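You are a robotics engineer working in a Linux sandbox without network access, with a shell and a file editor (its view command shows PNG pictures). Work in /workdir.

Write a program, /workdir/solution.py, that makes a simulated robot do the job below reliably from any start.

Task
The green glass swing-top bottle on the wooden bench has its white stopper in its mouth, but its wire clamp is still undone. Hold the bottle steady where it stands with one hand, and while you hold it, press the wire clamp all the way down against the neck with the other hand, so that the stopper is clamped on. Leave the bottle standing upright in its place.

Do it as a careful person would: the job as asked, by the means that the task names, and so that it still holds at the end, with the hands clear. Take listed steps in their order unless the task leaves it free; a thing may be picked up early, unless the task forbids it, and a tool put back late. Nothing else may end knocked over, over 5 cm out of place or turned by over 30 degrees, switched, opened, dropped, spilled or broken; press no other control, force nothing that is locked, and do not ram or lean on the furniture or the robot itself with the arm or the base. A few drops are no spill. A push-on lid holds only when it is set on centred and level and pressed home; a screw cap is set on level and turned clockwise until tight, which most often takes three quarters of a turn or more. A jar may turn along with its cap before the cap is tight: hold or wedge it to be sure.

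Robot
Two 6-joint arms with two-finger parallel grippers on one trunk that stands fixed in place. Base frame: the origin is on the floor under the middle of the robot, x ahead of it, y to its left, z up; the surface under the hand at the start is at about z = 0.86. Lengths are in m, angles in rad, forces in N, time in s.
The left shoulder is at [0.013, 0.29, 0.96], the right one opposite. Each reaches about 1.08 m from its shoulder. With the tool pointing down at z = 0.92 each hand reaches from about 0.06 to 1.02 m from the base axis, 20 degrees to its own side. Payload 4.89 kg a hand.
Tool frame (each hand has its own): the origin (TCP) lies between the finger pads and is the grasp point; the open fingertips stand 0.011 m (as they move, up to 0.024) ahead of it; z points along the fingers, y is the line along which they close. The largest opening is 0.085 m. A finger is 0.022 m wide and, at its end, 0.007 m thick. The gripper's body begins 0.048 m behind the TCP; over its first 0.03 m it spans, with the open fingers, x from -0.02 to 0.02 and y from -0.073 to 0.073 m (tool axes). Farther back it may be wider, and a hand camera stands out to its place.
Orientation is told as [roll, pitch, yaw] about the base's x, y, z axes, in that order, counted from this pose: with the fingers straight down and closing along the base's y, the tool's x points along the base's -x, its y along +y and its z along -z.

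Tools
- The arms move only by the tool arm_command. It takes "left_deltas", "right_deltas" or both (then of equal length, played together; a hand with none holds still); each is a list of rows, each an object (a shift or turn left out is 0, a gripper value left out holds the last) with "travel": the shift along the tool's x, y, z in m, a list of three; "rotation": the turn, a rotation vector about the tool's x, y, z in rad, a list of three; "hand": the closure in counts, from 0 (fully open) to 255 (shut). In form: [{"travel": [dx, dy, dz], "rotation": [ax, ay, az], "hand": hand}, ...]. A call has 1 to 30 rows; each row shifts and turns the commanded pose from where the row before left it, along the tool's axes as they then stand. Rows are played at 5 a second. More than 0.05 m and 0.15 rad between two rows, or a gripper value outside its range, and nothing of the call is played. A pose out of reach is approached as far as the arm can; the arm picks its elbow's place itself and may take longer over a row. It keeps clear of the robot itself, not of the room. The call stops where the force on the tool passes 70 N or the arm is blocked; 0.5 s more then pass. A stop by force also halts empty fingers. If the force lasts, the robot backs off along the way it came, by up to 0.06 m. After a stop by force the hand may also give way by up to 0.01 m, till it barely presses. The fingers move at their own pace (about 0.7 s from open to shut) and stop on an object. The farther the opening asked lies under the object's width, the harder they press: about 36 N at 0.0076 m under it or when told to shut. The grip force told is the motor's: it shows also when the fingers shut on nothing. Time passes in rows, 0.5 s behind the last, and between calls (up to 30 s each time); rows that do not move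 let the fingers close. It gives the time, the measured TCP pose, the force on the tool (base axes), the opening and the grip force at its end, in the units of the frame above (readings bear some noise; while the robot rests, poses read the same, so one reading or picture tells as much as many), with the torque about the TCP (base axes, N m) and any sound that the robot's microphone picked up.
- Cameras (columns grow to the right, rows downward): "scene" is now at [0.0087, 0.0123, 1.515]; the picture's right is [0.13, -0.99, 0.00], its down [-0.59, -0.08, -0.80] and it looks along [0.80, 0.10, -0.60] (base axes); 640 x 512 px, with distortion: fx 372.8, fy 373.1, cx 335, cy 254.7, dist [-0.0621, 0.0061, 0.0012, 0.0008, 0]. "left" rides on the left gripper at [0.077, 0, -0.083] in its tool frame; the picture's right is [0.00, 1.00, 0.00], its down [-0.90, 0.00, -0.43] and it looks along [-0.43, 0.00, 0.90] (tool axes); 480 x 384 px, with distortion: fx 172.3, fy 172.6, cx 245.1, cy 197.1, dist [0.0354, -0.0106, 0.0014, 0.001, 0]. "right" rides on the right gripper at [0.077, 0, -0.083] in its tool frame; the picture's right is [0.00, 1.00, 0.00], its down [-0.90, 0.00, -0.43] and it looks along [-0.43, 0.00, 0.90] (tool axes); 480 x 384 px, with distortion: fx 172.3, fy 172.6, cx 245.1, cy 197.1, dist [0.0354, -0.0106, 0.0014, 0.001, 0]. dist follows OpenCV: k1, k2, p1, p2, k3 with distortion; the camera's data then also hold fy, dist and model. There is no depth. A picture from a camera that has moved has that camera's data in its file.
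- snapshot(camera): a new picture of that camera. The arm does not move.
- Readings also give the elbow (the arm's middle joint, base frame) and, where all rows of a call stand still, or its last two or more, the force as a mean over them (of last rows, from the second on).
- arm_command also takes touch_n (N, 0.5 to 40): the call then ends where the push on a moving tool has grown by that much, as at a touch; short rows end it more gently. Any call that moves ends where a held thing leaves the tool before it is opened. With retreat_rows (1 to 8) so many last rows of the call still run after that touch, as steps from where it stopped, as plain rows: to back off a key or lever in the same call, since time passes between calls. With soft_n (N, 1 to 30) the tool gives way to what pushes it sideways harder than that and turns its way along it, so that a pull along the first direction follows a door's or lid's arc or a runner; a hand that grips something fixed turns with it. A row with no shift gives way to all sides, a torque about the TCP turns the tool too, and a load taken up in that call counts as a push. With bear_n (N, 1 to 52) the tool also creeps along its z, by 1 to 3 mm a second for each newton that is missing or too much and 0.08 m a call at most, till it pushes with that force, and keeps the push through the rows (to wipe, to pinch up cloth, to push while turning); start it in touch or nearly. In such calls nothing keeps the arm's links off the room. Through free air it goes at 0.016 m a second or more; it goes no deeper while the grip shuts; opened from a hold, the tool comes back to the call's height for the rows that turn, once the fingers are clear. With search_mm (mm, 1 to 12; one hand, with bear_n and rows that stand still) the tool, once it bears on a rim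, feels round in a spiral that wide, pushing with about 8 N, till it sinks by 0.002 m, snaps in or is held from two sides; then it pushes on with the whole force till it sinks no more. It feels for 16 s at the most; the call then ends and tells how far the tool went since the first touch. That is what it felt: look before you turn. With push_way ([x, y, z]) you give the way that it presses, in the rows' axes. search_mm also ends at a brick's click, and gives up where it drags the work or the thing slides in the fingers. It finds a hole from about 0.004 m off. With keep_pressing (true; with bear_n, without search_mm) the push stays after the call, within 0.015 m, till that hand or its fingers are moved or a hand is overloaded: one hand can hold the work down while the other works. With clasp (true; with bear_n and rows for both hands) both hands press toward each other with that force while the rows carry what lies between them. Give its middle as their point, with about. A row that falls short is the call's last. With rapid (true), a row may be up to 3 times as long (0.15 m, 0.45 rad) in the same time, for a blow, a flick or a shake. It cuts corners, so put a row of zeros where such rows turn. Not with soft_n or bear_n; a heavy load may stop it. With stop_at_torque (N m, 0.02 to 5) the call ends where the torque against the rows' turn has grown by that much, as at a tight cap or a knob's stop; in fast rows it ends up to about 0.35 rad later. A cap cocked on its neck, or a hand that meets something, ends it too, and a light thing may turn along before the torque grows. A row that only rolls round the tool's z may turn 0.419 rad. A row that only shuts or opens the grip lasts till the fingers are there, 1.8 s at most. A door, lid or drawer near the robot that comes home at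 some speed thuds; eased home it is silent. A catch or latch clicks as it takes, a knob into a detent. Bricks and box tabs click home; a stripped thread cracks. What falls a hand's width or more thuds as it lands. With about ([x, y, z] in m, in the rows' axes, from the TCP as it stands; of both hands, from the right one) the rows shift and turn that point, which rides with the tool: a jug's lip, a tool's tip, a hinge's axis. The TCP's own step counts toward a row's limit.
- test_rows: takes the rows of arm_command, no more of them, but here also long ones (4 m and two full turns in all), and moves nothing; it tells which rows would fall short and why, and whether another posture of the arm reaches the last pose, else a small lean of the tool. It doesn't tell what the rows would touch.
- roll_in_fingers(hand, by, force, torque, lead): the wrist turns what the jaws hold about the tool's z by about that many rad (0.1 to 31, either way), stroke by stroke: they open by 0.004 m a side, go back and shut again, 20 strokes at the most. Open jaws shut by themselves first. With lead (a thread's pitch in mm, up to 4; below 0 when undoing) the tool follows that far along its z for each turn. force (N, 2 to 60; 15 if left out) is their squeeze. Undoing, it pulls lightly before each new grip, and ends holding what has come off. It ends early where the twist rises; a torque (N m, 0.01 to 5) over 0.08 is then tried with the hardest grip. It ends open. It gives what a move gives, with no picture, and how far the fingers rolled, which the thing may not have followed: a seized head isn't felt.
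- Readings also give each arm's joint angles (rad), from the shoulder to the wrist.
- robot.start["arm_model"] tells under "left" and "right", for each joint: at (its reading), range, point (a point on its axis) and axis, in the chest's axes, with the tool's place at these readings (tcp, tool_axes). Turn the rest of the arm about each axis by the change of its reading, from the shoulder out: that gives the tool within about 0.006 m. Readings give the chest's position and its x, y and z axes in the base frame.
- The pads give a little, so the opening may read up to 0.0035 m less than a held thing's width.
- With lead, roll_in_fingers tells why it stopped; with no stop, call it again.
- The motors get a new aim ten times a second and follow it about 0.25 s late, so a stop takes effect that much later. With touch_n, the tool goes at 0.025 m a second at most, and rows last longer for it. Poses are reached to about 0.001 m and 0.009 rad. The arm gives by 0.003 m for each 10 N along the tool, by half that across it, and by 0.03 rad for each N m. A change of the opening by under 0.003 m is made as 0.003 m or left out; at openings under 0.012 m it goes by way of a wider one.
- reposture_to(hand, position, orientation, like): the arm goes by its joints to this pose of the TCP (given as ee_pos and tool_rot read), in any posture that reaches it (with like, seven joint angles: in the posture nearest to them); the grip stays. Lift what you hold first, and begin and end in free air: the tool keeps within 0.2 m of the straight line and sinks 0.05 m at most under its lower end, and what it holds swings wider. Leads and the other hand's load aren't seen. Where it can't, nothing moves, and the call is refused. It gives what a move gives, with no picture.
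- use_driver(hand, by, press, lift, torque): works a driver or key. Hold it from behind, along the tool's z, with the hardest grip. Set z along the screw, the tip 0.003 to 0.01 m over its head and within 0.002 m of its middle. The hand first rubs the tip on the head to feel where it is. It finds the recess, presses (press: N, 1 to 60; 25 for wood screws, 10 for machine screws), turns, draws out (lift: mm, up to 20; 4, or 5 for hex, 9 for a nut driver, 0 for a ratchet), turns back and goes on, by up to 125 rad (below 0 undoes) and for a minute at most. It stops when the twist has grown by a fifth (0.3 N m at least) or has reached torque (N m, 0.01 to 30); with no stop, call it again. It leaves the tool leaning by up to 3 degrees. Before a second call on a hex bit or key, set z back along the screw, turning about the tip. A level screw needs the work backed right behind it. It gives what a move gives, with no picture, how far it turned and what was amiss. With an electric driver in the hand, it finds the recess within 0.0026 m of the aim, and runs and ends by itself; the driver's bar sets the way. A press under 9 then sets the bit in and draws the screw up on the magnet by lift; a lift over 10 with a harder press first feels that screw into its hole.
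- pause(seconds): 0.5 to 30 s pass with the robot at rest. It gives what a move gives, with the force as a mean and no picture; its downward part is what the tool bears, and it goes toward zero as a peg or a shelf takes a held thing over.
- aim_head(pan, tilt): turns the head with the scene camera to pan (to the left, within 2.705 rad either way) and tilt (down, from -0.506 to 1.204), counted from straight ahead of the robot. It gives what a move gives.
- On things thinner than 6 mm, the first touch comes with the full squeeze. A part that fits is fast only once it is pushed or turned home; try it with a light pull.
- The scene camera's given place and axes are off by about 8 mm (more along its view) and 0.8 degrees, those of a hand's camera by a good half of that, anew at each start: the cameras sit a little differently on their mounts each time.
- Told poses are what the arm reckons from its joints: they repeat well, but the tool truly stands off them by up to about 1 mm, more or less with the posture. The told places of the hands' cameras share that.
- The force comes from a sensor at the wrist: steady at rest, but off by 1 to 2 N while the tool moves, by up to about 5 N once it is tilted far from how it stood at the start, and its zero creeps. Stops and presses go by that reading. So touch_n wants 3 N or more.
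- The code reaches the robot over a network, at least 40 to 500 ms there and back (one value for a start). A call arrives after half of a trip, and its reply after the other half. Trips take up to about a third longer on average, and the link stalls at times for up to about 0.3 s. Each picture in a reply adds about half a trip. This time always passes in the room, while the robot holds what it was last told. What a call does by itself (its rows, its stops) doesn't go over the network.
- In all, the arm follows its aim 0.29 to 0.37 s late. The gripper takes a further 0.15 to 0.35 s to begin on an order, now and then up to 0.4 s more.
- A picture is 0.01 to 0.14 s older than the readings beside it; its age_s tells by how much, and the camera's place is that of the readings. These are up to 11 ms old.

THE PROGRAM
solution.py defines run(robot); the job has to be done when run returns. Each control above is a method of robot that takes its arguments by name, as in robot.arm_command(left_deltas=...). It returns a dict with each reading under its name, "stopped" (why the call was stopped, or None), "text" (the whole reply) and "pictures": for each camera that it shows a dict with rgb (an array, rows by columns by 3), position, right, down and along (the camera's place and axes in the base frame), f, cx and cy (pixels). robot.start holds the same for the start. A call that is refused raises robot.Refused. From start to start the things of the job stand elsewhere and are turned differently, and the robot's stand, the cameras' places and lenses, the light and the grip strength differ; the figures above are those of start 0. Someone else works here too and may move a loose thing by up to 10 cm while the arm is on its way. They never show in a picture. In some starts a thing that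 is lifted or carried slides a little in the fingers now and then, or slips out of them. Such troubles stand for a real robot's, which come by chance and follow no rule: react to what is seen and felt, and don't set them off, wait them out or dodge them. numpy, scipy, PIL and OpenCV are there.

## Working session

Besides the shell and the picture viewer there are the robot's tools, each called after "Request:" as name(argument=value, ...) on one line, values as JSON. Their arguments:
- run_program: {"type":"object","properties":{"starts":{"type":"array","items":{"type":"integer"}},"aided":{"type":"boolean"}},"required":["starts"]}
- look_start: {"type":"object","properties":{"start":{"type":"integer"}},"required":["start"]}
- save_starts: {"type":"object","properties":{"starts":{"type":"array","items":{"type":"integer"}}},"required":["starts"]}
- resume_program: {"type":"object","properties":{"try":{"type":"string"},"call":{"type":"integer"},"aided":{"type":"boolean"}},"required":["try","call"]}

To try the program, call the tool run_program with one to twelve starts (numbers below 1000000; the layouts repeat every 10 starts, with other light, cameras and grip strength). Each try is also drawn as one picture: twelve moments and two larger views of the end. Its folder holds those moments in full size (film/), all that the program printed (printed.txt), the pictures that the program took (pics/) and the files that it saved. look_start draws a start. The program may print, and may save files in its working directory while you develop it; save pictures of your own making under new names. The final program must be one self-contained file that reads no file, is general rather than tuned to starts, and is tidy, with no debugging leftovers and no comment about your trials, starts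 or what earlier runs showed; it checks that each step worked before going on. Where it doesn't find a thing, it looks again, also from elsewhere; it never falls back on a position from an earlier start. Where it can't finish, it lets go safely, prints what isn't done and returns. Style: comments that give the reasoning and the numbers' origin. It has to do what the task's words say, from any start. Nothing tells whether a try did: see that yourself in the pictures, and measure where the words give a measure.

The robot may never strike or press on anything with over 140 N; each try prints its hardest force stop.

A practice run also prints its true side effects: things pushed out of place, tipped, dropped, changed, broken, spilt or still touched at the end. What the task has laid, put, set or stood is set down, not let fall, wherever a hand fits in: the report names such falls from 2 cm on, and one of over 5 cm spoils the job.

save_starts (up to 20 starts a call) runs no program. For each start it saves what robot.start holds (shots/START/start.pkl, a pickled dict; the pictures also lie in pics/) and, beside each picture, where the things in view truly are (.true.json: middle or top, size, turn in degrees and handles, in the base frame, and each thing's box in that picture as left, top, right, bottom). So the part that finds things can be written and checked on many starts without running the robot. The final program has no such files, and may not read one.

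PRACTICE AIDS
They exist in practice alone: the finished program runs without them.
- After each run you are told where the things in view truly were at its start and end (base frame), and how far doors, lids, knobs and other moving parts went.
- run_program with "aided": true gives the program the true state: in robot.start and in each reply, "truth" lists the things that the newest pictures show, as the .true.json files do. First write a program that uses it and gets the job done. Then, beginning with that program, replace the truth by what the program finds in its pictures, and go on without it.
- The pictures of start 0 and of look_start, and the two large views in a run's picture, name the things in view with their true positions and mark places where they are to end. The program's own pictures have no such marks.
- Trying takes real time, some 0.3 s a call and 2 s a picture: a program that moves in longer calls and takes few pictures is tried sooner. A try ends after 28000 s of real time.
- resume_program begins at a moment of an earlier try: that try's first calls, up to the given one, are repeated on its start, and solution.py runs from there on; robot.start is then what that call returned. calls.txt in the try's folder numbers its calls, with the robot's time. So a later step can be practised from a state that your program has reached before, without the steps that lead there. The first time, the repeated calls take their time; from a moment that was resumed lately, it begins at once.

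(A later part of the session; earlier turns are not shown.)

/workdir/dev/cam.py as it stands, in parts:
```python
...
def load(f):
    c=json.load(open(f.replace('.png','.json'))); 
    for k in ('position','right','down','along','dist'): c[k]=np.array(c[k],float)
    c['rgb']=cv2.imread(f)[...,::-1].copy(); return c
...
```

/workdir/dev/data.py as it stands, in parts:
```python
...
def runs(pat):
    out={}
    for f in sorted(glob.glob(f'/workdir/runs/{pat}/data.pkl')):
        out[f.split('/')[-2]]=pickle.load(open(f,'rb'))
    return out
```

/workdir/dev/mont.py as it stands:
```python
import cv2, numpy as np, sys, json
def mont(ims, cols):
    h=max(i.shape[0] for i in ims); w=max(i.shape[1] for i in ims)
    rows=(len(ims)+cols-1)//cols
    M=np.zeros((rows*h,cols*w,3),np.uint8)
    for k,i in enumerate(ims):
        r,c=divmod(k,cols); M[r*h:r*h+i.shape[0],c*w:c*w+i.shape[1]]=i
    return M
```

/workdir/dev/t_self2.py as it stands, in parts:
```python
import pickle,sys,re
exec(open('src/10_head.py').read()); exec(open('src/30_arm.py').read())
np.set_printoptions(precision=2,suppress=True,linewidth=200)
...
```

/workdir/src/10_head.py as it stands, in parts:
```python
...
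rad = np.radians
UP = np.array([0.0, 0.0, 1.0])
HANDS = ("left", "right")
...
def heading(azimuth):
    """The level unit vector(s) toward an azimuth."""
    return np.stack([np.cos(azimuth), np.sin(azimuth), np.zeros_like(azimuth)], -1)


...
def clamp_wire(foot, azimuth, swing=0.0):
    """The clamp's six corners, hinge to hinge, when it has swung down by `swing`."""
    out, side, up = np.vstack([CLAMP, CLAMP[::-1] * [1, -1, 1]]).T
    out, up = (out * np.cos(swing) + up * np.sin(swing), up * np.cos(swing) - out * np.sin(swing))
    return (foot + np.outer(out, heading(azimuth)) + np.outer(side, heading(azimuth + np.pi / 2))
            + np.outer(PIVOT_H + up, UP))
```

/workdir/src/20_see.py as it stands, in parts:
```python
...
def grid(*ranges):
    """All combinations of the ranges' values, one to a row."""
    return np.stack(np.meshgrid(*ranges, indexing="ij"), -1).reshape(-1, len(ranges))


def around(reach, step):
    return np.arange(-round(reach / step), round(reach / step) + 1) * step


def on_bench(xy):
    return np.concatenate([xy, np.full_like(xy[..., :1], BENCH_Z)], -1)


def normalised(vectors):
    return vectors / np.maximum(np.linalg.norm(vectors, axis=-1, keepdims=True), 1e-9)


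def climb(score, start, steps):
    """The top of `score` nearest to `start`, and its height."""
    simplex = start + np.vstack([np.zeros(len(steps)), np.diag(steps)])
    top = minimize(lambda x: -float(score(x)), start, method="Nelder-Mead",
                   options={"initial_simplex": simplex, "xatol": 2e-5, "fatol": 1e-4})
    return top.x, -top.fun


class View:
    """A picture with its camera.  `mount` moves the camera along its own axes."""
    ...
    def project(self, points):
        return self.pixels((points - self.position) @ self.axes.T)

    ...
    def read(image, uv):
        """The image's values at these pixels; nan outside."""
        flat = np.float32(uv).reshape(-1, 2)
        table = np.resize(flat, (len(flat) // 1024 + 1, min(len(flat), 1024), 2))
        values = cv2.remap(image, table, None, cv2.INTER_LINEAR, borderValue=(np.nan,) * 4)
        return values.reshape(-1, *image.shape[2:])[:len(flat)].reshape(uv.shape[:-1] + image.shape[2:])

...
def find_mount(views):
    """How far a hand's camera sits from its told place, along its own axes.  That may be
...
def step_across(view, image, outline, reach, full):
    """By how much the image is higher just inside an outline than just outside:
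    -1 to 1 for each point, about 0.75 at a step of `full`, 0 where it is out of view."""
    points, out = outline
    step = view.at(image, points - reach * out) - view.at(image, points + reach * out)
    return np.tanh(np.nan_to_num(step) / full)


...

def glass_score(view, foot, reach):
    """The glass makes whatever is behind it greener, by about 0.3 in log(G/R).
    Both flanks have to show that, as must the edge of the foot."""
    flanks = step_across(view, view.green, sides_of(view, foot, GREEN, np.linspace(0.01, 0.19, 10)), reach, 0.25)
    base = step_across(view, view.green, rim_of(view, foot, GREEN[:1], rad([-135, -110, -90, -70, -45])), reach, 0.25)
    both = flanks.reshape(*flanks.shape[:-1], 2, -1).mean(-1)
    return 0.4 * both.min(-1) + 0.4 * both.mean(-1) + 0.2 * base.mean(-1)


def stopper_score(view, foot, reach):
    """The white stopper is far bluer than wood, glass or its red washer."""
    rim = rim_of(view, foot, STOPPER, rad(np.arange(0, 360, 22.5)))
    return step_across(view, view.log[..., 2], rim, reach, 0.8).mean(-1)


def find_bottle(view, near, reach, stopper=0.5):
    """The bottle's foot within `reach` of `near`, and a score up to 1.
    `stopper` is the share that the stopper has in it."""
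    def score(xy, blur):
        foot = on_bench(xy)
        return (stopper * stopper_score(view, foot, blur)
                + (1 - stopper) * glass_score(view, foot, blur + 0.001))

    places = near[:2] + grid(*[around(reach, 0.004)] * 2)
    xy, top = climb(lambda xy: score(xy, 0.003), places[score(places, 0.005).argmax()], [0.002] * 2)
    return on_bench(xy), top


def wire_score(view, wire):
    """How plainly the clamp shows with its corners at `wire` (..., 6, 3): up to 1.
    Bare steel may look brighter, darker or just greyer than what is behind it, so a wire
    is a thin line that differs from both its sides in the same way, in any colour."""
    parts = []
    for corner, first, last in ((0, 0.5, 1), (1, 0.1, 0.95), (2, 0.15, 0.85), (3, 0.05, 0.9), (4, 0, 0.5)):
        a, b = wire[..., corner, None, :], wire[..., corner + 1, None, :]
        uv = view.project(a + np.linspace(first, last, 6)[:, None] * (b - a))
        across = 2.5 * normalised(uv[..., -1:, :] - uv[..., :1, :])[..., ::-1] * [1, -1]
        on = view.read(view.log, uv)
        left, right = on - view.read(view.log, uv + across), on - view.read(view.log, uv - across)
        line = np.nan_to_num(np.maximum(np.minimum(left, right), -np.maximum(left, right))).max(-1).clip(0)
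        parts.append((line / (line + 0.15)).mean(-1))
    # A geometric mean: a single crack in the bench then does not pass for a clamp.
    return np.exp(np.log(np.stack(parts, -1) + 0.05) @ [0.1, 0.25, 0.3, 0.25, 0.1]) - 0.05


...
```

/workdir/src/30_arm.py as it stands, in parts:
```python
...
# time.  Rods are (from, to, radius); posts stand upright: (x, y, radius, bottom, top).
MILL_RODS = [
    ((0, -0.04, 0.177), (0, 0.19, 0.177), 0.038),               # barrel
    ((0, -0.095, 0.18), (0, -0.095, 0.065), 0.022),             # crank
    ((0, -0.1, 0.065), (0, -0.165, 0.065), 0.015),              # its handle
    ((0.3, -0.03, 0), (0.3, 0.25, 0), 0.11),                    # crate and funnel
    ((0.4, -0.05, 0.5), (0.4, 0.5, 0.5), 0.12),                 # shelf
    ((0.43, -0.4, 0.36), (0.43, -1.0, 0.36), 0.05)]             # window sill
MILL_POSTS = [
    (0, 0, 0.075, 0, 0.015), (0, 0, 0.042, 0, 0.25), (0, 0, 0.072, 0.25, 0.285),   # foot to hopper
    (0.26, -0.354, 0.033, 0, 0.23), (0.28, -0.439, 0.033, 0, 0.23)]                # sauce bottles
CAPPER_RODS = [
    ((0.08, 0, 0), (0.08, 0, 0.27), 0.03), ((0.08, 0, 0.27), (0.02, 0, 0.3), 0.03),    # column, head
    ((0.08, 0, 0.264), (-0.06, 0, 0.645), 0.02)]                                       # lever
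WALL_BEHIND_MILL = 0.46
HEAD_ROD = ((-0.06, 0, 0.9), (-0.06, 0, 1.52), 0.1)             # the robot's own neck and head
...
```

View /workdir/view/D.png

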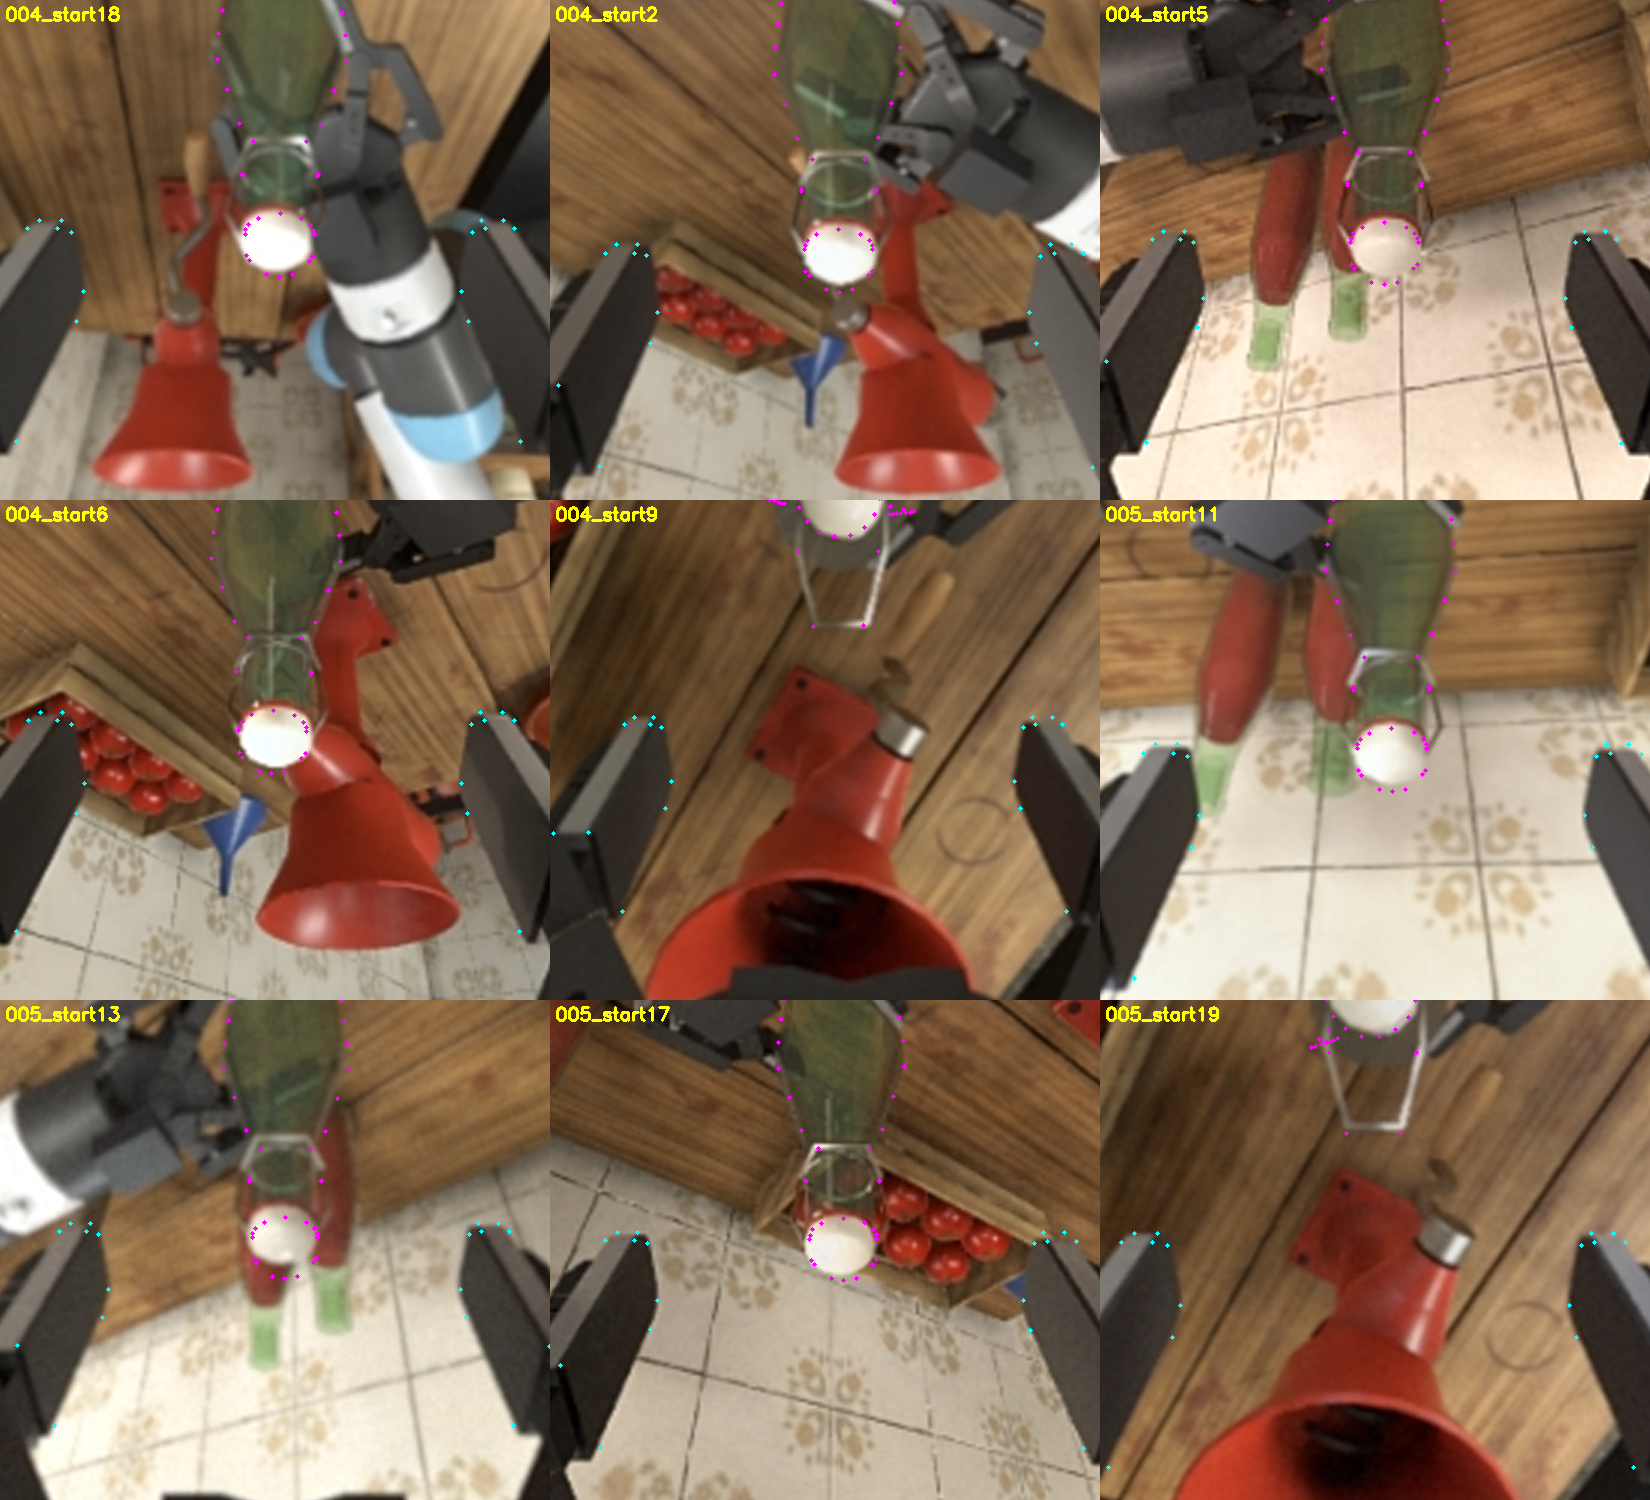

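```bash
cd /workdir; cat > dev/t_bias.py <<'E'
import sys,time; sys.path.insert(0,'dev')
from mont import *; from data import *
for f in ('10_head','20_see'): exec(open(f'src/{f}.py').read())
np.set_printoptions(precision=1,suppress=True,linewidth=200)
R=runs('004_*'); R.update(runs('005_*')); rows=[]
for n,r in R.items():
    M={h:find_mount([View(r['start']['pictures'][h])]+[View(d['pic']) for d in r['data'] if d['cam']==h and d['tag']=='park']) for h in HANDS}
    line=[]
    for d in r['data']:
        if d['tag'] not in('A','B','C','C2','D'): continue
        b=d['truth']['swing-top bottle']; foot=np.array(b['centre'][:2]+[.86]); az=rad(b['yaw']+90)
        v=View(d['pic'],M[d['cam']])
        f,s=find_bottle(v,foot,.012,1)
        sight=normalised(foot+.27*UP-v.position); rt=normalised(np.cross(v.axes[1],sight)); dn=np.cross(sight,rt)
        e=np.array([rt,dn])@(f-foot)*1000
        W=clamp_wire(foot,az); sg=normalised(W[2:4].mean(0)-v.position); rt2=normalised(np.cross(v.axes[1],sg)); dn2=np.cross(sg,rt2)
        off=grid(*[around(.006,.0004)]*2); sc=wire_score(v,W+(off@np.array([rt2,dn2]))[:,None]); w=off[sc.argmax()]*1000
        rows.append((d['tag'],dn[2],*e,dn2[2],*w))
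        line.append(f"{d['tag']}{d['cam'][0]} {dn[2]:.2f} st{e} w{w}")
    if line: print(n[4:],' | '.join(line),flush=True)
for t in ('A','B','C','C2','D'):
    a=np.array([r[1:] for r in rows if r[0]==t]); print(t,a.mean(0).round(2).tolist(),a.std(0))
E
python dev/t_bias.py
```

```text
start0 Al 0.43 st[-1.5 -0.9] w[-1.6 -2.4]
start18 Al 0.48 st[-1.5 -1. ] w[-1.6 -2.8] | Bl 0.22 st[-0.8 -0.5] w[-0.8 -3.2] | Cl 0.25 st[-0.9 -0.8] w[-0.8 -2.4] | C2l 0.45 st[ 0.1 -2.1] w[-0.8 -4. ] | Dr 0.84 st[-2.3 -1.3] w[-2.  0.]
start2 Al 0.51 st[-1.  -0.1] w[-0.8 -1.2] | Bl 0.26 st[-1.6  0.6] w[-0.4 -0.8] | Cl 0.27 st[0.2 1.4] w[-0.4 -1.2] | C2l 0.47 st[0.6 0.1] w[ 0.  -0.8] | Dr 0.85 st[-0.4 -2.6] w[ 1.2 -2.4]
start3 Al 0.55 st[-1.5  0.1] w[-0.8 -2. ]
start5 Al 0.57 st[ 1.2 -1.2] w[ 0.8 -0.8] | Bl 0.24 st[-0.4 -0.1] w[-0.4  0.4] | Cl 0.27 st[0.6 0.7] w[1.2 0.8] | C2l 0.46 st[ 0.7 -1.3] w[-1.2 -0.4] | Dl 0.85 st[-0.7 -1.2] w[ 1.2 -1.6]
start6 Al 0.57 st[-1.   0.5] w[-1.2  0.4] | Bl 0.28 st[0.1 1. ] w[-0.8  0.4] | Cl 0.28 st[-0.8  2.4] w[0.  1.6] | C2l 0.49 st[-0.2 -1.6] w[-0.8  0. ] | Dr 0.83 st[ 1.2 -2.4] w[0.4 2. ]
start9 Al 0.54 st[-0.1 -2.4] w[-0.8 -2.4] | Bl 0.25 st[ 0.  -1.1] w[ 0.8 -2. ] | Cl 0.26 st[ 0.2 -3.3] w[ 1.2 -1.6] | C2l 0.45 st[ 0.8 -2.5] w[ 0. -2.] | Dl -0.04 st[1.8 0.1] w[1.2 0. ]
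start10 Al 0.53 st[0.2 0.7] w[0. 0.] | Bl 0.27 st[-1.7  0.2] w[ 0.  -0.4] | Cl 0.40 st[0.3 0.2] w[ 0.4 -0.8] | C2l 0.64 st[-0.9  0.5] w[ 0.4 -0.8]
start11 Al 0.58 st[ 0.  -1.2] w[ 0.8 -1.2] | Bl 0.52 st[-0.3 -0.4] w[ 2.  -1.6] | Cl 0.64 st[ 0.4 -0.8] w[ 0.4 -0.8] | C2l 0.52 st[-1.2  0.4] w[ 0.4 -0.8] | Dl 0.85 st[-2.4 -1. ] w[ 0.  -1.6]
start13 Al 0.51 st[-0.9 -4.8] w[-1.2 -4.4] | Bl 0.27 st[ 1.4 -1.8] w[ 1.2 -3.6] | Cl 0.39 st[-1.4 -3.3] w[-0.4 -2.8] | C2l 0.39 st[-1.5 -1.7] w[-1.2 -2.8] | Dl 0.84 st[-2.1 -4.7] w[-1.2 -4. ]
start14 Ar 0.33 st[0.  0.8] w[0.  0.8] | Br 0.26 st[1.1 1.3] w[0.  0.8] | Cr 0.63 st[0.1 1.1] w[1.2 0.8] | C2r 0.26 st[0.8 1.7] w[-1.2  0.4]
start17 Al 0.45 st[-0.7 -0. ] w[ 0.4 -0.4] | Bl 0.39 st[-2.3 -0.2] w[ 0.  -0.8] | Cl 0.39 st[0.3 2.1] w[-0.4 -0.4] | C2l 0.51 st[-1.3 -0. ] w[-0.4  0. ] | Dl 0.84 st[-1.3 -2.8] w[-1.2 -1.2]
start19 Al 0.35 st[-1.8 -1.9] w[-2.4 -2. ] | Bl 0.25 st[-0.1 -1.8] w[-0.8 -2.8] | Cl 0.24 st[-0.3  0.7] w[-1.2 -0.4] | C2l 0.61 st[ 0.3 -0.7] w[-0.8 -2.4] | Dl -0.05 st[ 1.6 -0.9] w[ 0. -2.]
A [0.49, -0.67, -0.89, 0.4, -0.65, -1.42] [0.1 0.8 1.5 0.1 0.9 1.4]
B [0.29, -0.42, -0.24, 0.15, 0.07, -1.24] [0.1 1.1 1.  0.1 0.9 1.5]
C [0.37, -0.12, 0.05, 0.23, 0.11, -0.65] [0.1 0.6 1.9 0.2 0.8 1.3]
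C2 [0.48, -0.16, -0.68, 0.33, -0.51, -1.24] [0.1 0.9 1.2 0.2 0.6 1.3]
D [0.65, -0.52, -1.86, 0.61, -0.04, -1.2] [0.4 1.6 1.3 0.2 1.1 1.6]
```

```bash
cd /workdir; cat > dev/v_mill.py <<'E'
import sys,time; sys.path.insert(0,'dev')
from mont import *; from data import *; import cam
for f in ('10_head','20_see'): exec(open(f'src/{f}.py').read())
R=runs('004_*'); R.update(runs('005_*')); ims=[]
for n in ('004_start9','005_start14','005_start17'):
    r=R[n]
    for d in r['data']:
        if d['tag'] in ('scene','A'):
            im=d['pic']['rgb']; im=cv2.resize(im,(640,512),interpolation=cv2.INTER_CUBIC); ims.append(im)
            print(n,d['tag'],d['truth']['tomato mill crank']['pivot'],d['truth']['bottle capper lever']['pivot'],np.round(d['pic']['position'],2))
cv2.imwrite('view/m.png',mont(ims,2)[...,::-1])
E
python dev/v_mill.py
```

```text
004_start9 scene [0.588, 0.184, 1.04] [0.738, -0.35, 1.124] [0.01 0.   1.51]
004_start9 A [0.588, 0.184, 1.04] [0.738, -0.35, 1.124] [0.55 0.1  1.32]
005_start14 scene [0.588, 0.184, 1.04] [0.738, -0.35, 1.124] [ 0.01 -0.    1.51]
005_start14 A [0.588, 0.184, 1.04] [0.738, -0.35, 1.124] [ 0.62 -0.01  1.34]
005_start17 scene [0.638, 0.234, 1.04] [0.788, -0.3, 1.124] [0.01 0.   1.51]
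005_start17 A [0.638, 0.234, 1.04] [0.788, -0.3, 1.124] [0.65 0.14 1.33]
```

View /workdir/view/m.png

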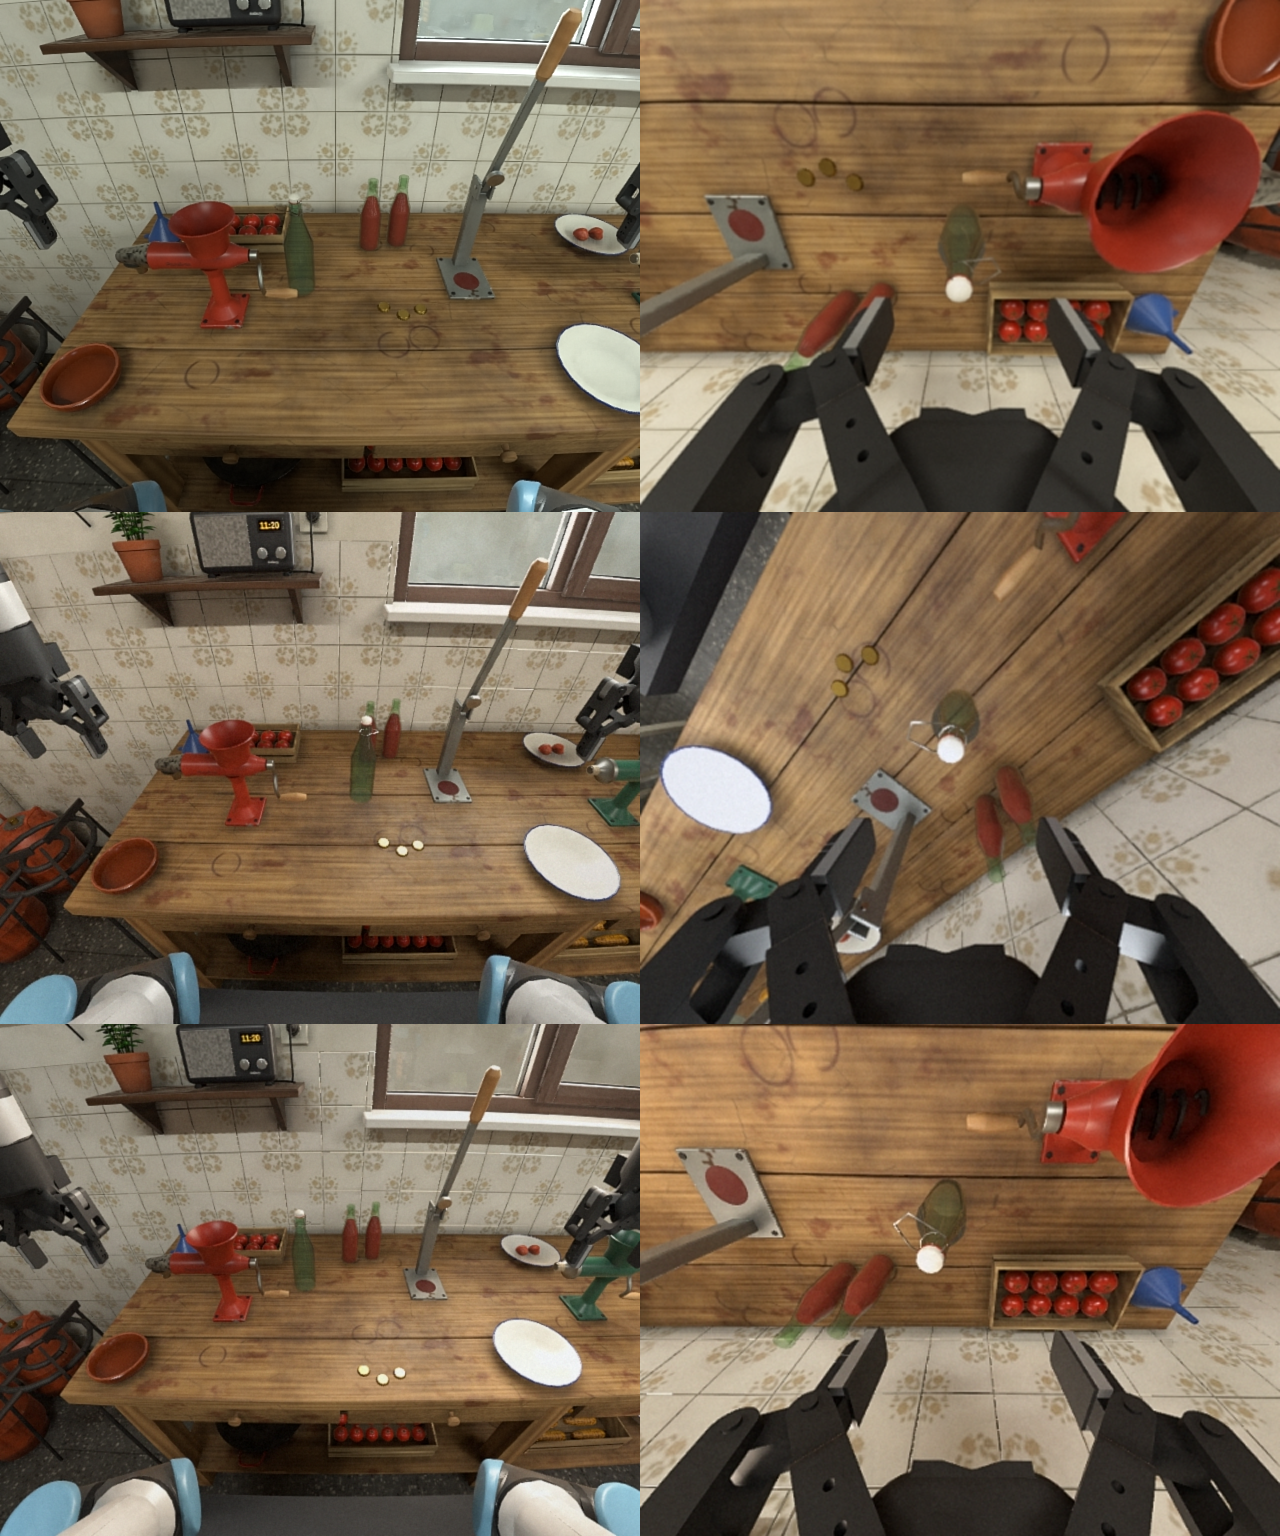

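```bash
cd /workdir; cat > dev/v_mill2.py <<'E'
import sys,time; sys.path.insert(0,'dev')
from mont import *; from data import *; import cam
for f in ('10_head','20_see'): exec(open(f'src/{f}.py').read())
R=runs('004_*'); R.update(runs('005_*')); ims=[]
def rect(v,rgb,o,a,b,half,res):
    A=np.arange(-half,half,res); P=o+A[None,:,None]*np.array(a)-A[:,None,None]*np.array(b)
    uv=v.project(P).astype(np.float32); im=cv2.remap(rgb,uv[...,0],uv[...,1],cv2.INTER_CUBIC)
    for k in np.arange(-.3,.31,.05):
        i=int((k+half)/res)
        if 0<=i<len(A): im[i,::4]=(0,255,255) if abs(k)>1e-6 else (255,255,255); im[::4,i]=(0,255,255) if abs(k)>1e-6 else (255,255,255)
    return im
for n in ('004_start9','005_start17'):
    r=R[n]
    for d in r['data']:
        if d['tag']=='A':
            M=find_mount([View(d['pic'])]); v=View(d['pic'],M)
            pv=d['truth']['tomato mill crank']['pivot']; mill=np.array([pv[0],pv[1]+.07,.86]); pv=d['truth']['bottle capper lever']['pivot']; cap=np.array([pv[0]-.08,pv[1],.86])
            ims.append(rect(v,d['pic']['rgb'],mill+[0,0,.008],(0,-1,0),(1,0,0),.15,.00075))
            ims.append(rect(v,d['pic']['rgb'],cap+[0,0,.008],(0,-1,0),(1,0,0),.15,.00075))
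        if d['tag']=='scene': sc=d
    v=View(sc['pic']); ims.append(rect(v,sc['pic']['rgb'],mill+[0,0,.15],(0,-1,0),(0,0,1),.25,.00125))
cv2.imwrite('view/m.png',mont(ims,3)[...,::-1])
E
python dev/v_mill2.py
```

```text
(no output)
```

View /workdir/view/m.png

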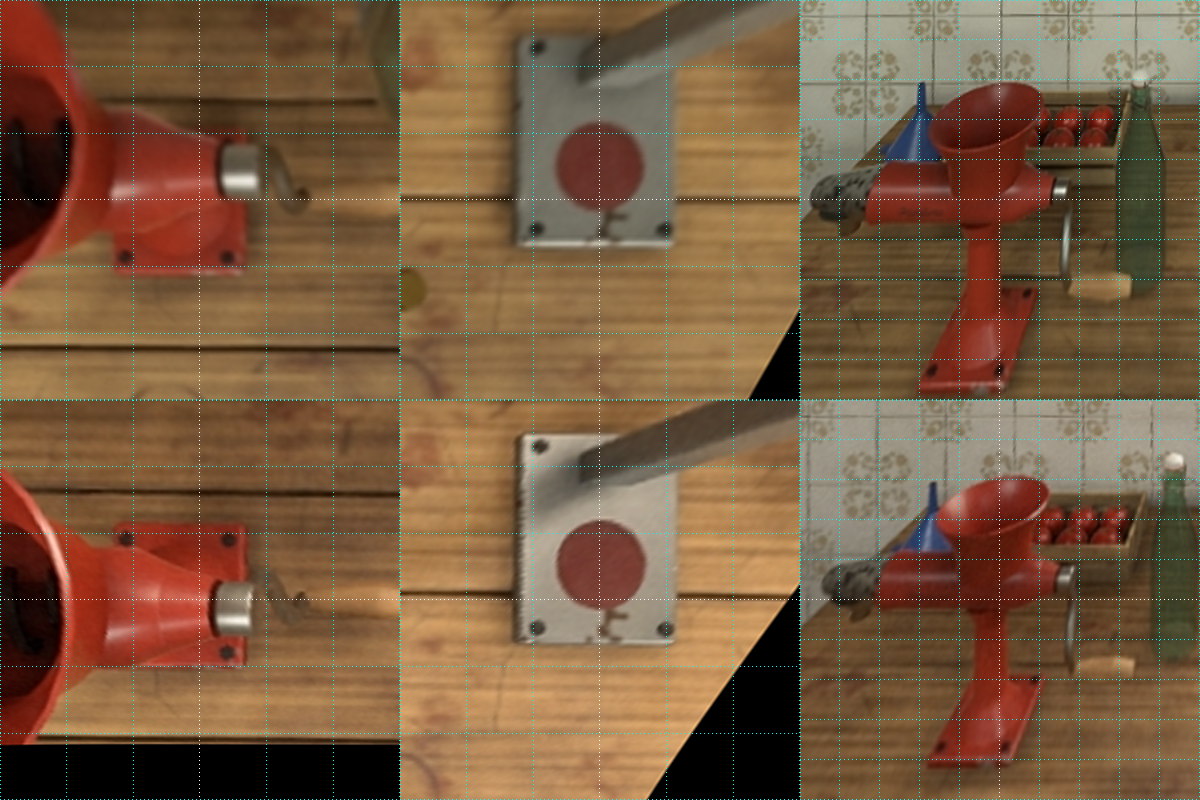

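```bash
cd /workdir; cat > dev/v_mill3.py <<'E'
import sys,time; sys.path.insert(0,'dev')
from mont import *; from data import *; import cam
for f in ('10_head','20_see'): exec(open(f'src/{f}.py').read())
np.set_printoptions(precision=3,suppress=True,linewidth=200)
R=runs('004_*'); R.update(runs('005_*')); V=[]
for n,r in R.items():
    for d in r['data']:
        if d['cam']!='scene' and d['width']>.084:
            pv=d['truth']['tomato mill crank']['pivot']; mill=np.array([pv[0],pv[1]+.085,.86])
            V.append((n,d,mill))
Ms={}
for n,r in R.items():
    for h in HANDS: Ms[n,h]=find_mount([View(r['start']['pictures'][h])])
views=[(View(d['pic'],Ms[n,d['cam']]),mill) for n,d,mill in V if d['tag'] in('A','B','C','C2','D','H1')]
T=rad(np.arange(0,360,10)); out=heading(T)
def sc(x):
    return np.mean([step_across(v,-v.green,(m+[x[0],x[1],x[2]]+x[3]*out,out),.003,.4).mean() for v,m in views])
best=max(((sc([0,0,h,r]),h,r) for h in np.arange(.24,.3,.005) for r in np.arange(.06,.08,.0025))); print(best)
print(climb(sc,np.array([0,0,best[1],best[2]]),[.003]*4))
E
python dev/v_mill3.py; python - <<'E'
import json
T=json.load(open('/workdir/shots/1/pics/000_scene.true.json'))['things']
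for o in T:
    if 'capper' in o['name'] or 'mill' in o['name'] or 'tomato bottle' in o['name']: print(o)
E
```

```text
(np.float32(0.16031879), np.float64(0.27), np.float64(0.065))
(array([ 0.   , -0.003,  0.273,  0.064]), np.float64(0.18215018510818481))
{'name': 'tomato mill crank', 'centre': [0.588, 0.196, 0.962], 'handles': [[0.588, 0.173, 0.925]], 'moves': 'turns', 'axis': [0.0, 1.0, 0.0], 'pivot': [0.588, 0.234, 1.04], 'now': 0.0, 'shut_open': [0.0, 360.0], 'box': [300, 199, 339, 247]}
{'name': 'bottle capper lever', 'centre': [0.666, -0.3, 1.315], 'handles': [[0.625, -0.3, 1.434]], 'moves': 'turns', 'axis': [0.0, -1.0, 0.0], 'pivot': [0.738, -0.3, 1.124], 'now': 0.0, 'shut_open': [0.0, 73.0], 'box': [528, 150, 554, 176]}
```

```bash
cd /workdir; python - <<'E'
p='src/20_see.py'; s=open(p).read()
a=s.index('def find_bottle'); b=s.index('def wire_score')
s=s[:a]+'''def bottle_score(view, foot, reach):
    return (stopper_score(view, foot, reach) + glass_score(view, foot, reach)) / 2


def ring(foot, height, radius):
    """A level circle as an outline."""
    out = heading(rad(np.arange(0, 360, 18)))
    return foot[..., None, :] + height * UP + radius * out, out


def plate(foot, corner, far_corner):
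    """A rectangular plate on the bench, square to it, as an outline."""
    out = np.repeat(heading(rad([0, 90, 180, 270])), 4, 0)
    spots = out + np.tile([-0.75, -0.25, 0.25, 0.75], 4)[:, None] * np.cross(UP, out)
    middle, half = np.add(far_corner, corner) / 2, np.subtract(far_corner, corner) / 2
    return foot[..., None, :] + middle + half * spots, out


def mill_score(view, foot, reach):
    """The red tomato mill, by its hopper's rim and its foot plate."""
    return -np.mean([step_across(view, view.green, outline, reach, 0.4).mean(-1) for outline in
                     (ring(foot, 0.273, 0.065), plate(foot, (-0.052, -0.05, 0.008), (0.052, 0.05, 0.008)))], 0)


def capper_score(view, pad, reach):
    """The capper, by its red pad on a grey plate."""
    red = -step_across(view, view.green, ring(pad, 0.008, 0.033), reach, 0.4).mean(-1)
    grey = step_across(view, view.green, plate(pad, (-0.06, -0.06, 0.008), (0.098, 0.06, 0.008)), reach, 0.2)
    return np.minimum(red, (red + grey.mean(-1)) / 2)


def find(view, score, near, reach):
    """The place on the bench, within `reach` of `near`, that scores best, and that score.
    The picture is read 6 mm inside and outside the outlines on a 5 mm grid, so that
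    nothing falls between its meshes, and then 3.5 mm for the exact place."""
    places = near[:2] + grid(*[around(reach, 0.005)] * 2)
    coarse = np.concatenate([score(view, on_bench(part), 0.006)
                             for part in np.array_split(places, len(places) // 4000 + 1)])
    xy, top = max((climb(lambda xy: score(view, on_bench(xy), 0.0035), places[i], [0.002] * 2)
                   for i in np.argsort(-coarse)[:3]), key=lambda found: found[1])
    return on_bench(xy), top


'''+s[b:]
s=s.replace('''def glass_score(view, foot, reach):
    """The glass makes''','''def glass_score(view, foot, reach):
    """The glass makes''')
open(p,'w').write(s)
p='src/30_arm.py'; s=open(p).read()
a=s.index('MILL_RODS = ['); b=s.index('WALL_BEHIND_MILL')
s=s[:a]+'''MILL_RODS = [
    ((0, -0.045, 0.18), (0, 0.19, 0.18), 0.038),                # barrel
    ((0, -0.105, 0.18), (0, -0.105, 0.065), 0.02),              # crank
    ((0, -0.11, 0.065), (0, -0.175, 0.065), 0.015),             # its handle
    ((0.3, -0.045, 0), (0.3, 0.235, 0), 0.11),                  # crate and funnel
    ((0.4, -0.065, 0.5), (0.4, 0.5, 0.5), 0.12),                # shelf
    ((0.43, -0.415, 0.36), (0.43, -1.0, 0.36), 0.05)]           # window sill
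MILL_POSTS = [
    (0, 0, 0.075, 0, 0.015), (0, 0, 0.045, 0, 0.25), (0, 0, 0.069, 0.25, 0.28),    # foot to hopper
    (0.26, -0.369, 0.033, 0, 0.23), (0.28, -0.454, 0.033, 0, 0.23)]                # sauce bottles
CAPPER_RODS = [
    ((0.07, 0, 0), (0.07, 0, 0.28), 0.022), ((0.06, 0, 0.27), (0.0, 0, 0.29), 0.03),   # column, head
    ((0.055, 0, 0.264), (-0.089, 0, 0.646), 0.02)]                                     # lever
'''+s[b:]
open(p,'w').write(s)
E
cat > dev/t_scene.py <<'E'
import sys,time,json; sys.path.insert(0,'dev')
from mont import *; from data import *
for f in ('10_head','20_see'): exec(open(f'src/{f}.py').read())
np.set_printoptions(precision=0,suppress=True,linewidth=200)
R=runs('004_*'); R.update(runs('005_*'))
def second(v,score,f):
    P=np.array([.65,0])+grid(*[around(.45,.005)]*2); P=P[np.linalg.norm(P-f[:2],axis=1)>.06]
    c=np.concatenate([score(v,on_bench(p),.006) for p in np.array_split(P,8)])
    x,t=climb(lambda xy:score(v,on_bench(xy),.0035),P[c.argmax()],[.002]*2); return t
def tr(T):
    b=T['swing-top bottle']; pv=T['tomato mill crank']['pivot']; pc=T['bottle capper lever']['pivot']
    return np.array(b['centre'][:2]+[.86]),np.array([pv[0],pv[1]+.085,.86]),np.array([pc[0]-.055,pc[1],.86])
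for n,r in R.items():
    for d in r['data']:
        if d['tag']=='scene':
            v=View(d['pic']); line=[]; t=time.time()
            for score,true in zip((bottle_score,mill_score,capper_score),tr(d['truth'])):
                f,s=find(v,score,np.array([.65,0]),.45); line.append(f'{(f-true)[:2]*1000} {s:.2f}/{second(v,score,true):.2f}')
            print(n[4:],' | '.join(line),round(time.time()-t,1),end='   A: ')
        if d['tag']=='A':
            v=View(d['pic'],find_mount([View(d['pic'])]))
            for score,true in zip((bottle_score,mill_score,capper_score),tr(d['truth'])):
                f,s=find(v,score,true+[.012,-.011,0],.05); print(f'{(f-true)[:2]*1000} {s:.2f}',end=' ')
    print(flush=True)
E
python dev/t_scene.py
```

```text
start0 [ 5. -3.] 0.61/0.29 | [13.  1.] 0.51/0.19 | [ 9. -3.] 0.52/0.26 1.6   A: [ 1. -2.] 0.50 [-4. -9.] 0.29 [ 5. -3.] 0.59 
start1 [22. 16.] 0.43/0.27 | [18. 19.] 0.50/0.20 | [26. 14.] 0.51/0.21 1.5   A: 
start18 [0. 4.] 0.65/0.28 | [-1. -4.] 0.49/0.19 | [8. 6.] 0.47/0.20 1.3   A: [-0. -2.] 0.43 [ 0. -6.] 0.39 [ 3. -4.] 0.42 
start2 [1. 0.] 0.64/0.28 | [0. 3.] 0.46/0.16 | [ 9. -0.] 0.43/0.24 1.9   A: [ 1. -2.] 0.44 [ 1. -4.] 0.41 [ 2. -2.] 0.44 
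start3 [-11. -15.] 0.48/0.28 | [ -7. -19.] 0.47/0.15 | [  1. -14.] 0.41/0.20 1.3   A: [ 1. -1.] 0.55 [-1. -3.] 0.30 [ 4. -2.] 0.58 
start4 [ -3. -12.] 0.59/0.28 | [-12. -20.] 0.51/0.19 | [  9. -17.] 0.54/0.26 1.4   A: 
start5 [-10.   6.] 0.32/0.29 | [-9.  6.] 0.53/0.19 | [-8.  4.] 0.51/0.26 1.3   A: [-1.  0.] 0.58 [-1. -1.] 0.40 [5. 3.] 0.63 
start6 [-15.  -3.] 0.71/0.29 | [-13.  -8.] 0.48/0.20 | [-14.   3.] 0.52/0.24 1.4   A: [ 2. -1.] 0.56 [ 1. -3.] 0.46 [14. -4.] 0.53 
start7 [-8.  8.] 0.45/0.29 | [-3.  6.] 0.48/0.16 | [2. 9.] 0.48/0.26 1.3   A: 
start9 [-26.  -2.] 0.36/0.27 | [-16.  -5.] 0.47/0.18 | [-19.   6.] 0.54/0.24 1.4   A: [-1.  1.] 0.55 [-0. -2.] 0.52 [-1.  2.] 0.58 
start10 [ 3. -5.] 0.55/0.27 | [13. -9.] 0.44/0.17 | [11. -1.] 0.49/0.23 1.3   A: [1. 0.] 0.56 [ 1. -2.] 0.30 [6. 4.] 0.61 
start11 [-5.  9.] 0.40/0.30 | [7. 5.] 0.49/0.18 | [ 7. 19.] 0.49/0.24 1.3   A: [-0. -0.] 0.57 [ 8. -2.] 0.19 [4. 2.] 0.67 
start13 [11. 11.] 0.47/0.29 | [12. 17.] 0.51/0.19 | [13.  7.] 0.49/0.22 1.3   A: [-4. -1.] 0.56 [-5. -0.] 0.35 [-4. -1.] 0.59 
start14 [-24.  -8.] 0.55/0.28 | [-13. -13.] 0.45/0.15 | [-19.  -4.] 0.43/0.23 1.4   A: [ 1. -2.] 0.47 [ 3. -7.] 0.13 [ 7. -6.] 0.46 
start17 [-8. -2.] 0.40/0.31 | [-3. -6.] 0.46/0.14 | [4. 3.] 0.39/0.24 1.4   A: [ 1. -1.] 0.55 [ 4. -2.] 0.40 [2. 1.] 0.60 
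start19 [-7.  4.] 0.33/0.29 | [0. 0.] 0.43/0.18 | [ 9. 19.] 0.50/0.23 1.4   A: [-1. -2.] 0.51 [-1. -6.] 0.62 [ 0. -3.] 0.59 
```

```bash
cd /workdir; cat > dev/t_scene2.py <<'E'
import sys,time,json,pickle; sys.path.insert(0,'dev')
from mont import *; from data import *
for f in ('10_head','20_see'): exec(open(f'src/{f}.py').read())
np.set_printoptions(precision=2,suppress=True,linewidth=200)
R=runs('004_*'); R.update(runs('005_*'))
def second(v,score,f):
    P=np.array([.65,0])+grid(*[around(.45,.005)]*2); P=P[np.linalg.norm(P-f[:2],axis=1)>.06]
    c=np.concatenate([score(v,on_bench(p),.006) for p in np.array_split(P,8)])
    return climb(lambda xy:score(v,on_bench(xy),.0035),P[c.argmax()],[.002]*2)
mix=lambda v,f,r:.8*glass_score(v,f,r)+.2*stopper_score(v,f,r)
for n,r in R.items():
    for d in r['data']:
        if d['tag']=='scene':
            v=View(d['pic']); line=[]; true=np.array(d['truth']['swing-top bottle']['centre'][:2]+[.86])
            for score in (glass_score,mix):
                f,s=find(v,score,np.array([.65,0]),.45); x,t=second(v,score,true); line.append(f'{((f-true)[:2]*1000).round()} {s:.2f}/{t:.2f} at {x}')
            print(n[4:],' | '.join(line),flush=True)
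E
python dev/t_scene2.py
```

```text
start0 [ 7. -1.] 0.54/0.39 at [ 0.73 -0.02] | [ 7. -2.] 0.56/0.33 at [ 0.73 -0.02]
start1 [22. 17.] 0.52/0.52 at [0.77 0.01] | [22. 16.] 0.48/0.48 at [0.77 0.01]
start18 [7. 3.] 0.39/0.30 at [ 0.52 -0.06] | [1. 4.] 0.48/0.23 at [ 0.53 -0.06]
start2 [-0.  0.] 0.43/0.43 at [0.52 0.03] | [0. 0.] 0.51/0.23 at [0.57 0.04]
start3 [ -2. -15.] 0.46/0.46 at [ 0.68 -0.03] | [ -7. -15.] 0.45/0.45 at [ 0.68 -0.03]
start4 [ -0. -13.] 0.49/0.49 at [ 0.66 -0.08] | [ -2. -13.] 0.53/0.22 at [ 0.6  -0.08]
start5 [-13.   6.] 0.48/0.48 at [0.69 0.11] | [-12.   6.] 0.42/0.42 at [0.69 0.11]
start6 [-12.  -2.] 0.53/0.53 at [0.52 0.12] | [-13.  -2.] 0.60/0.22 at [0.47 0.11]
start7 [-4.  8.] 0.48/0.48 at [0.75 0.11] | [-8.  8.] 0.47/0.47 at [0.75 0.11]
start9 [-22.  -1.] 0.46/0.31 at [0.71 0.1 ] | [-25.  -2.] 0.42/0.25 at [0.72 0.1 ]
start10 [ 8. -5.] 0.50/0.36 at [ 0.72 -0.02] | [ 6. -5.] 0.51/0.31 at [ 0.72 -0.02]
start11 [ 5. 11.] 0.50/0.50 at [0.75 0.  ] | [-2. 10.] 0.44/0.44 at [0.75 0.  ]
start13 [ 9. 12.] 0.49/0.49 at [0.69 0.  ] | [10. 12.] 0.48/0.48 at [0.69 0.  ]
start14 [-16.  -8.] 0.43/0.43 at [ 0.65 -0.08] | [-22.  -8.] 0.46/0.20 at [ 0.58 -0.07]
start17 [-2. -2.] 0.44/0.44 at [0.75 0.1 ] | [-6. -2.] 0.42/0.42 at [0.75 0.1 ]
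start19 [7. 6.] 0.40/0.32 at [0.74 0.11] | [5. 6.] 0.36/0.28 at [0.74 0.11]
```

```bash
cd /workdir; cat > dev/t_scene2.py <<'E'
import sys,time,json,pickle; sys.path.insert(0,'dev')
from mont import *; from data import *
for f in ('10_head','20_see'): exec(open(f'src/{f}.py').read())
np.set_printoptions(precision=2,suppress=True,linewidth=200)
R=runs('004_*'); R.update(runs('005_*'))
def second(v,score,f,c0,reach):
    P=c0[:2]+grid(*[around(reach,.005)]*2); P=P[np.linalg.norm(P-f[:2],axis=1)>(.15 if reach>.4 else .06)]
    c=np.concatenate([score(v,on_bench(p),.006) for p in np.array_split(P,8)])
    return climb(lambda xy:score(v,on_bench(xy),.0035),P[c.argmax()],[.002]*2)
mix=lambda v,f,r:.65*glass_score(v,f,r)+.35*stopper_score(v,f,r)
for n,r in R.items():
    M={h:find_mount([View(r['start']['pictures'][h])]) for h in HANDS}; line=[]
    for d in r['data']:
        true=np.array(d['truth']['swing-top bottle']['centre'][:2]+[.86])
        if d['tag']=='scene':
            v=View(d['pic']); c=np.array([.65,0]); reach=.45
        elif d['tag'] in ('A','B','C'): v=View(d['pic'],M[d['cam']]); c=true; reach=.15
        else: continue
        f,s=find(v,mix,c,reach); x,t=second(v,mix,true,c,reach); line.append(f'{((f-true)[:2]*1000).round()} {s:.2f}/{t:.2f} at {(x-true[:2])}')
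    print(n[4:],' | '.join(line),flush=True)
E
python dev/t_scene2.py
```

```text
start0 [ 6. -3.] 0.58/0.22 at [-0.17  0.21] | [ 2. -2.] 0.40/0.15 at [ 0.11 -0.13]
start1 [22. 16.] 0.46/0.22 at [-0.21  0.37]
start18 [1. 4.] 0.57/0.22 at [0.15 0.29] | [ 0. -3.] 0.31/0.15 at [ 0.03 -0.15] | [-5. -1.] 0.45/0.15 at [ 0.05 -0.13] | [-0. -0.] 0.37/0.22 at [ 0.06 -0.09]
start2 [0. 0.] 0.58/0.21 at [0.05 0.32] | [ 2. -1.] 0.33/0.14 at [ 0.02 -0.13] | [-2. -2.] 0.43/0.21 at [0.06 0.  ] | [-1. -0.] 0.36/0.25 at [ 0.07 -0.08]
start3 [-10. -15.] 0.46/0.21 at [-0.2   0.14] | [ 1. -1.] 0.44/0.17 at [ 0.09 -0.02]
start4 [ -3. -12.] 0.56/0.23 at [-0.04  0.4 ]
start5 [-11.   6.] 0.37/0.22 at [-0.19  0.3 ] | [-1. -0.] 0.48/0.24 at [ 0.08 -0.02] | [-2.  1.] 0.50/0.19 at [ 0.06 -0.  ] | [-2.  3.] 0.47/0.29 at [ 0.06 -0.08]
start6 [-14.  -2.] 0.65/0.23 at [-0.02  0.22] | [ 1. -2.] 0.45/0.24 at [0.04 0.1 ] | [ 0. -2.] 0.52/0.23 at [0.07 0.  ] | [ 2. -0.] 0.47/0.19 at [0.09 0.1 ]
start7 [-8.  8.] 0.46/0.22 at [-0.19  0.25]
start9 [-26.  -2.] 0.39/0.18 at [-0.12  0.25] | [-0.  1.] 0.45/0.21 at [0.06 0.15] | [-2.  1.] 0.53/0.19 at [0.06 0.  ] | [-2.  2.] 0.50/0.17 at [-0.01  0.1 ]
start10 [ 3. -5.] 0.53/0.21 at [-0.13  0.36] | [2. 0.] 0.46/0.17 at [0.1  0.02] | [-0. -0.] 0.52/0.16 at [0.14 0.04] | [1. 2.] 0.47/0.16 at [ 0.03 -0.13]
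start11 [-4. 10.] 0.42/0.23 at [-0.22  0.36] | [ 0. -1.] 0.47/0.19 at [ 0.07 -0.01] | [ 0. -0.] 0.44/0.22 at [ 0.07 -0.05] | [1. 1.] 0.48/0.19 at [0.08 0.02]
start13 [10. 11.] 0.47/0.19 at [-0.    0.25] | [-4. -1.] 0.46/0.18 at [ 0.1  -0.02] | [-3. -4.] 0.49/0.17 at [-0.04  0.12] | [-3.  1.] 0.45/0.14 at [ 0.1  -0.03]
start14 [-23.  -8.] 0.50/0.19 at [-0.03  0.27] | [ 1. -2.] 0.37/0.14 at [ 0.01 -0.11] | [ 2. -1.] 0.44/0.19 at [0.07 0.01] | [4. 0.] 0.45/0.17 at [0.07 0.  ]
start17 [-6. -2.] 0.41/0.23 at [-0.19  0.24] | [ 2. -1.] 0.44/0.20 at [-0.14  0.15] | [-0. -2.] 0.43/0.23 at [0.1  0.03] | [1. 1.] 0.44/0.16 at [ 0.12 -0.06]
start19 [-6.  4.] 0.34/0.21 at [-0.04 -0.18] | [-1. -3.] 0.41/0.22 at [0.09 0.13] | [-4. -3.] 0.49/0.21 at [-0.11  0.11] | [-3.  2.] 0.49/0.17 at [ 0.03 -0.05]
```

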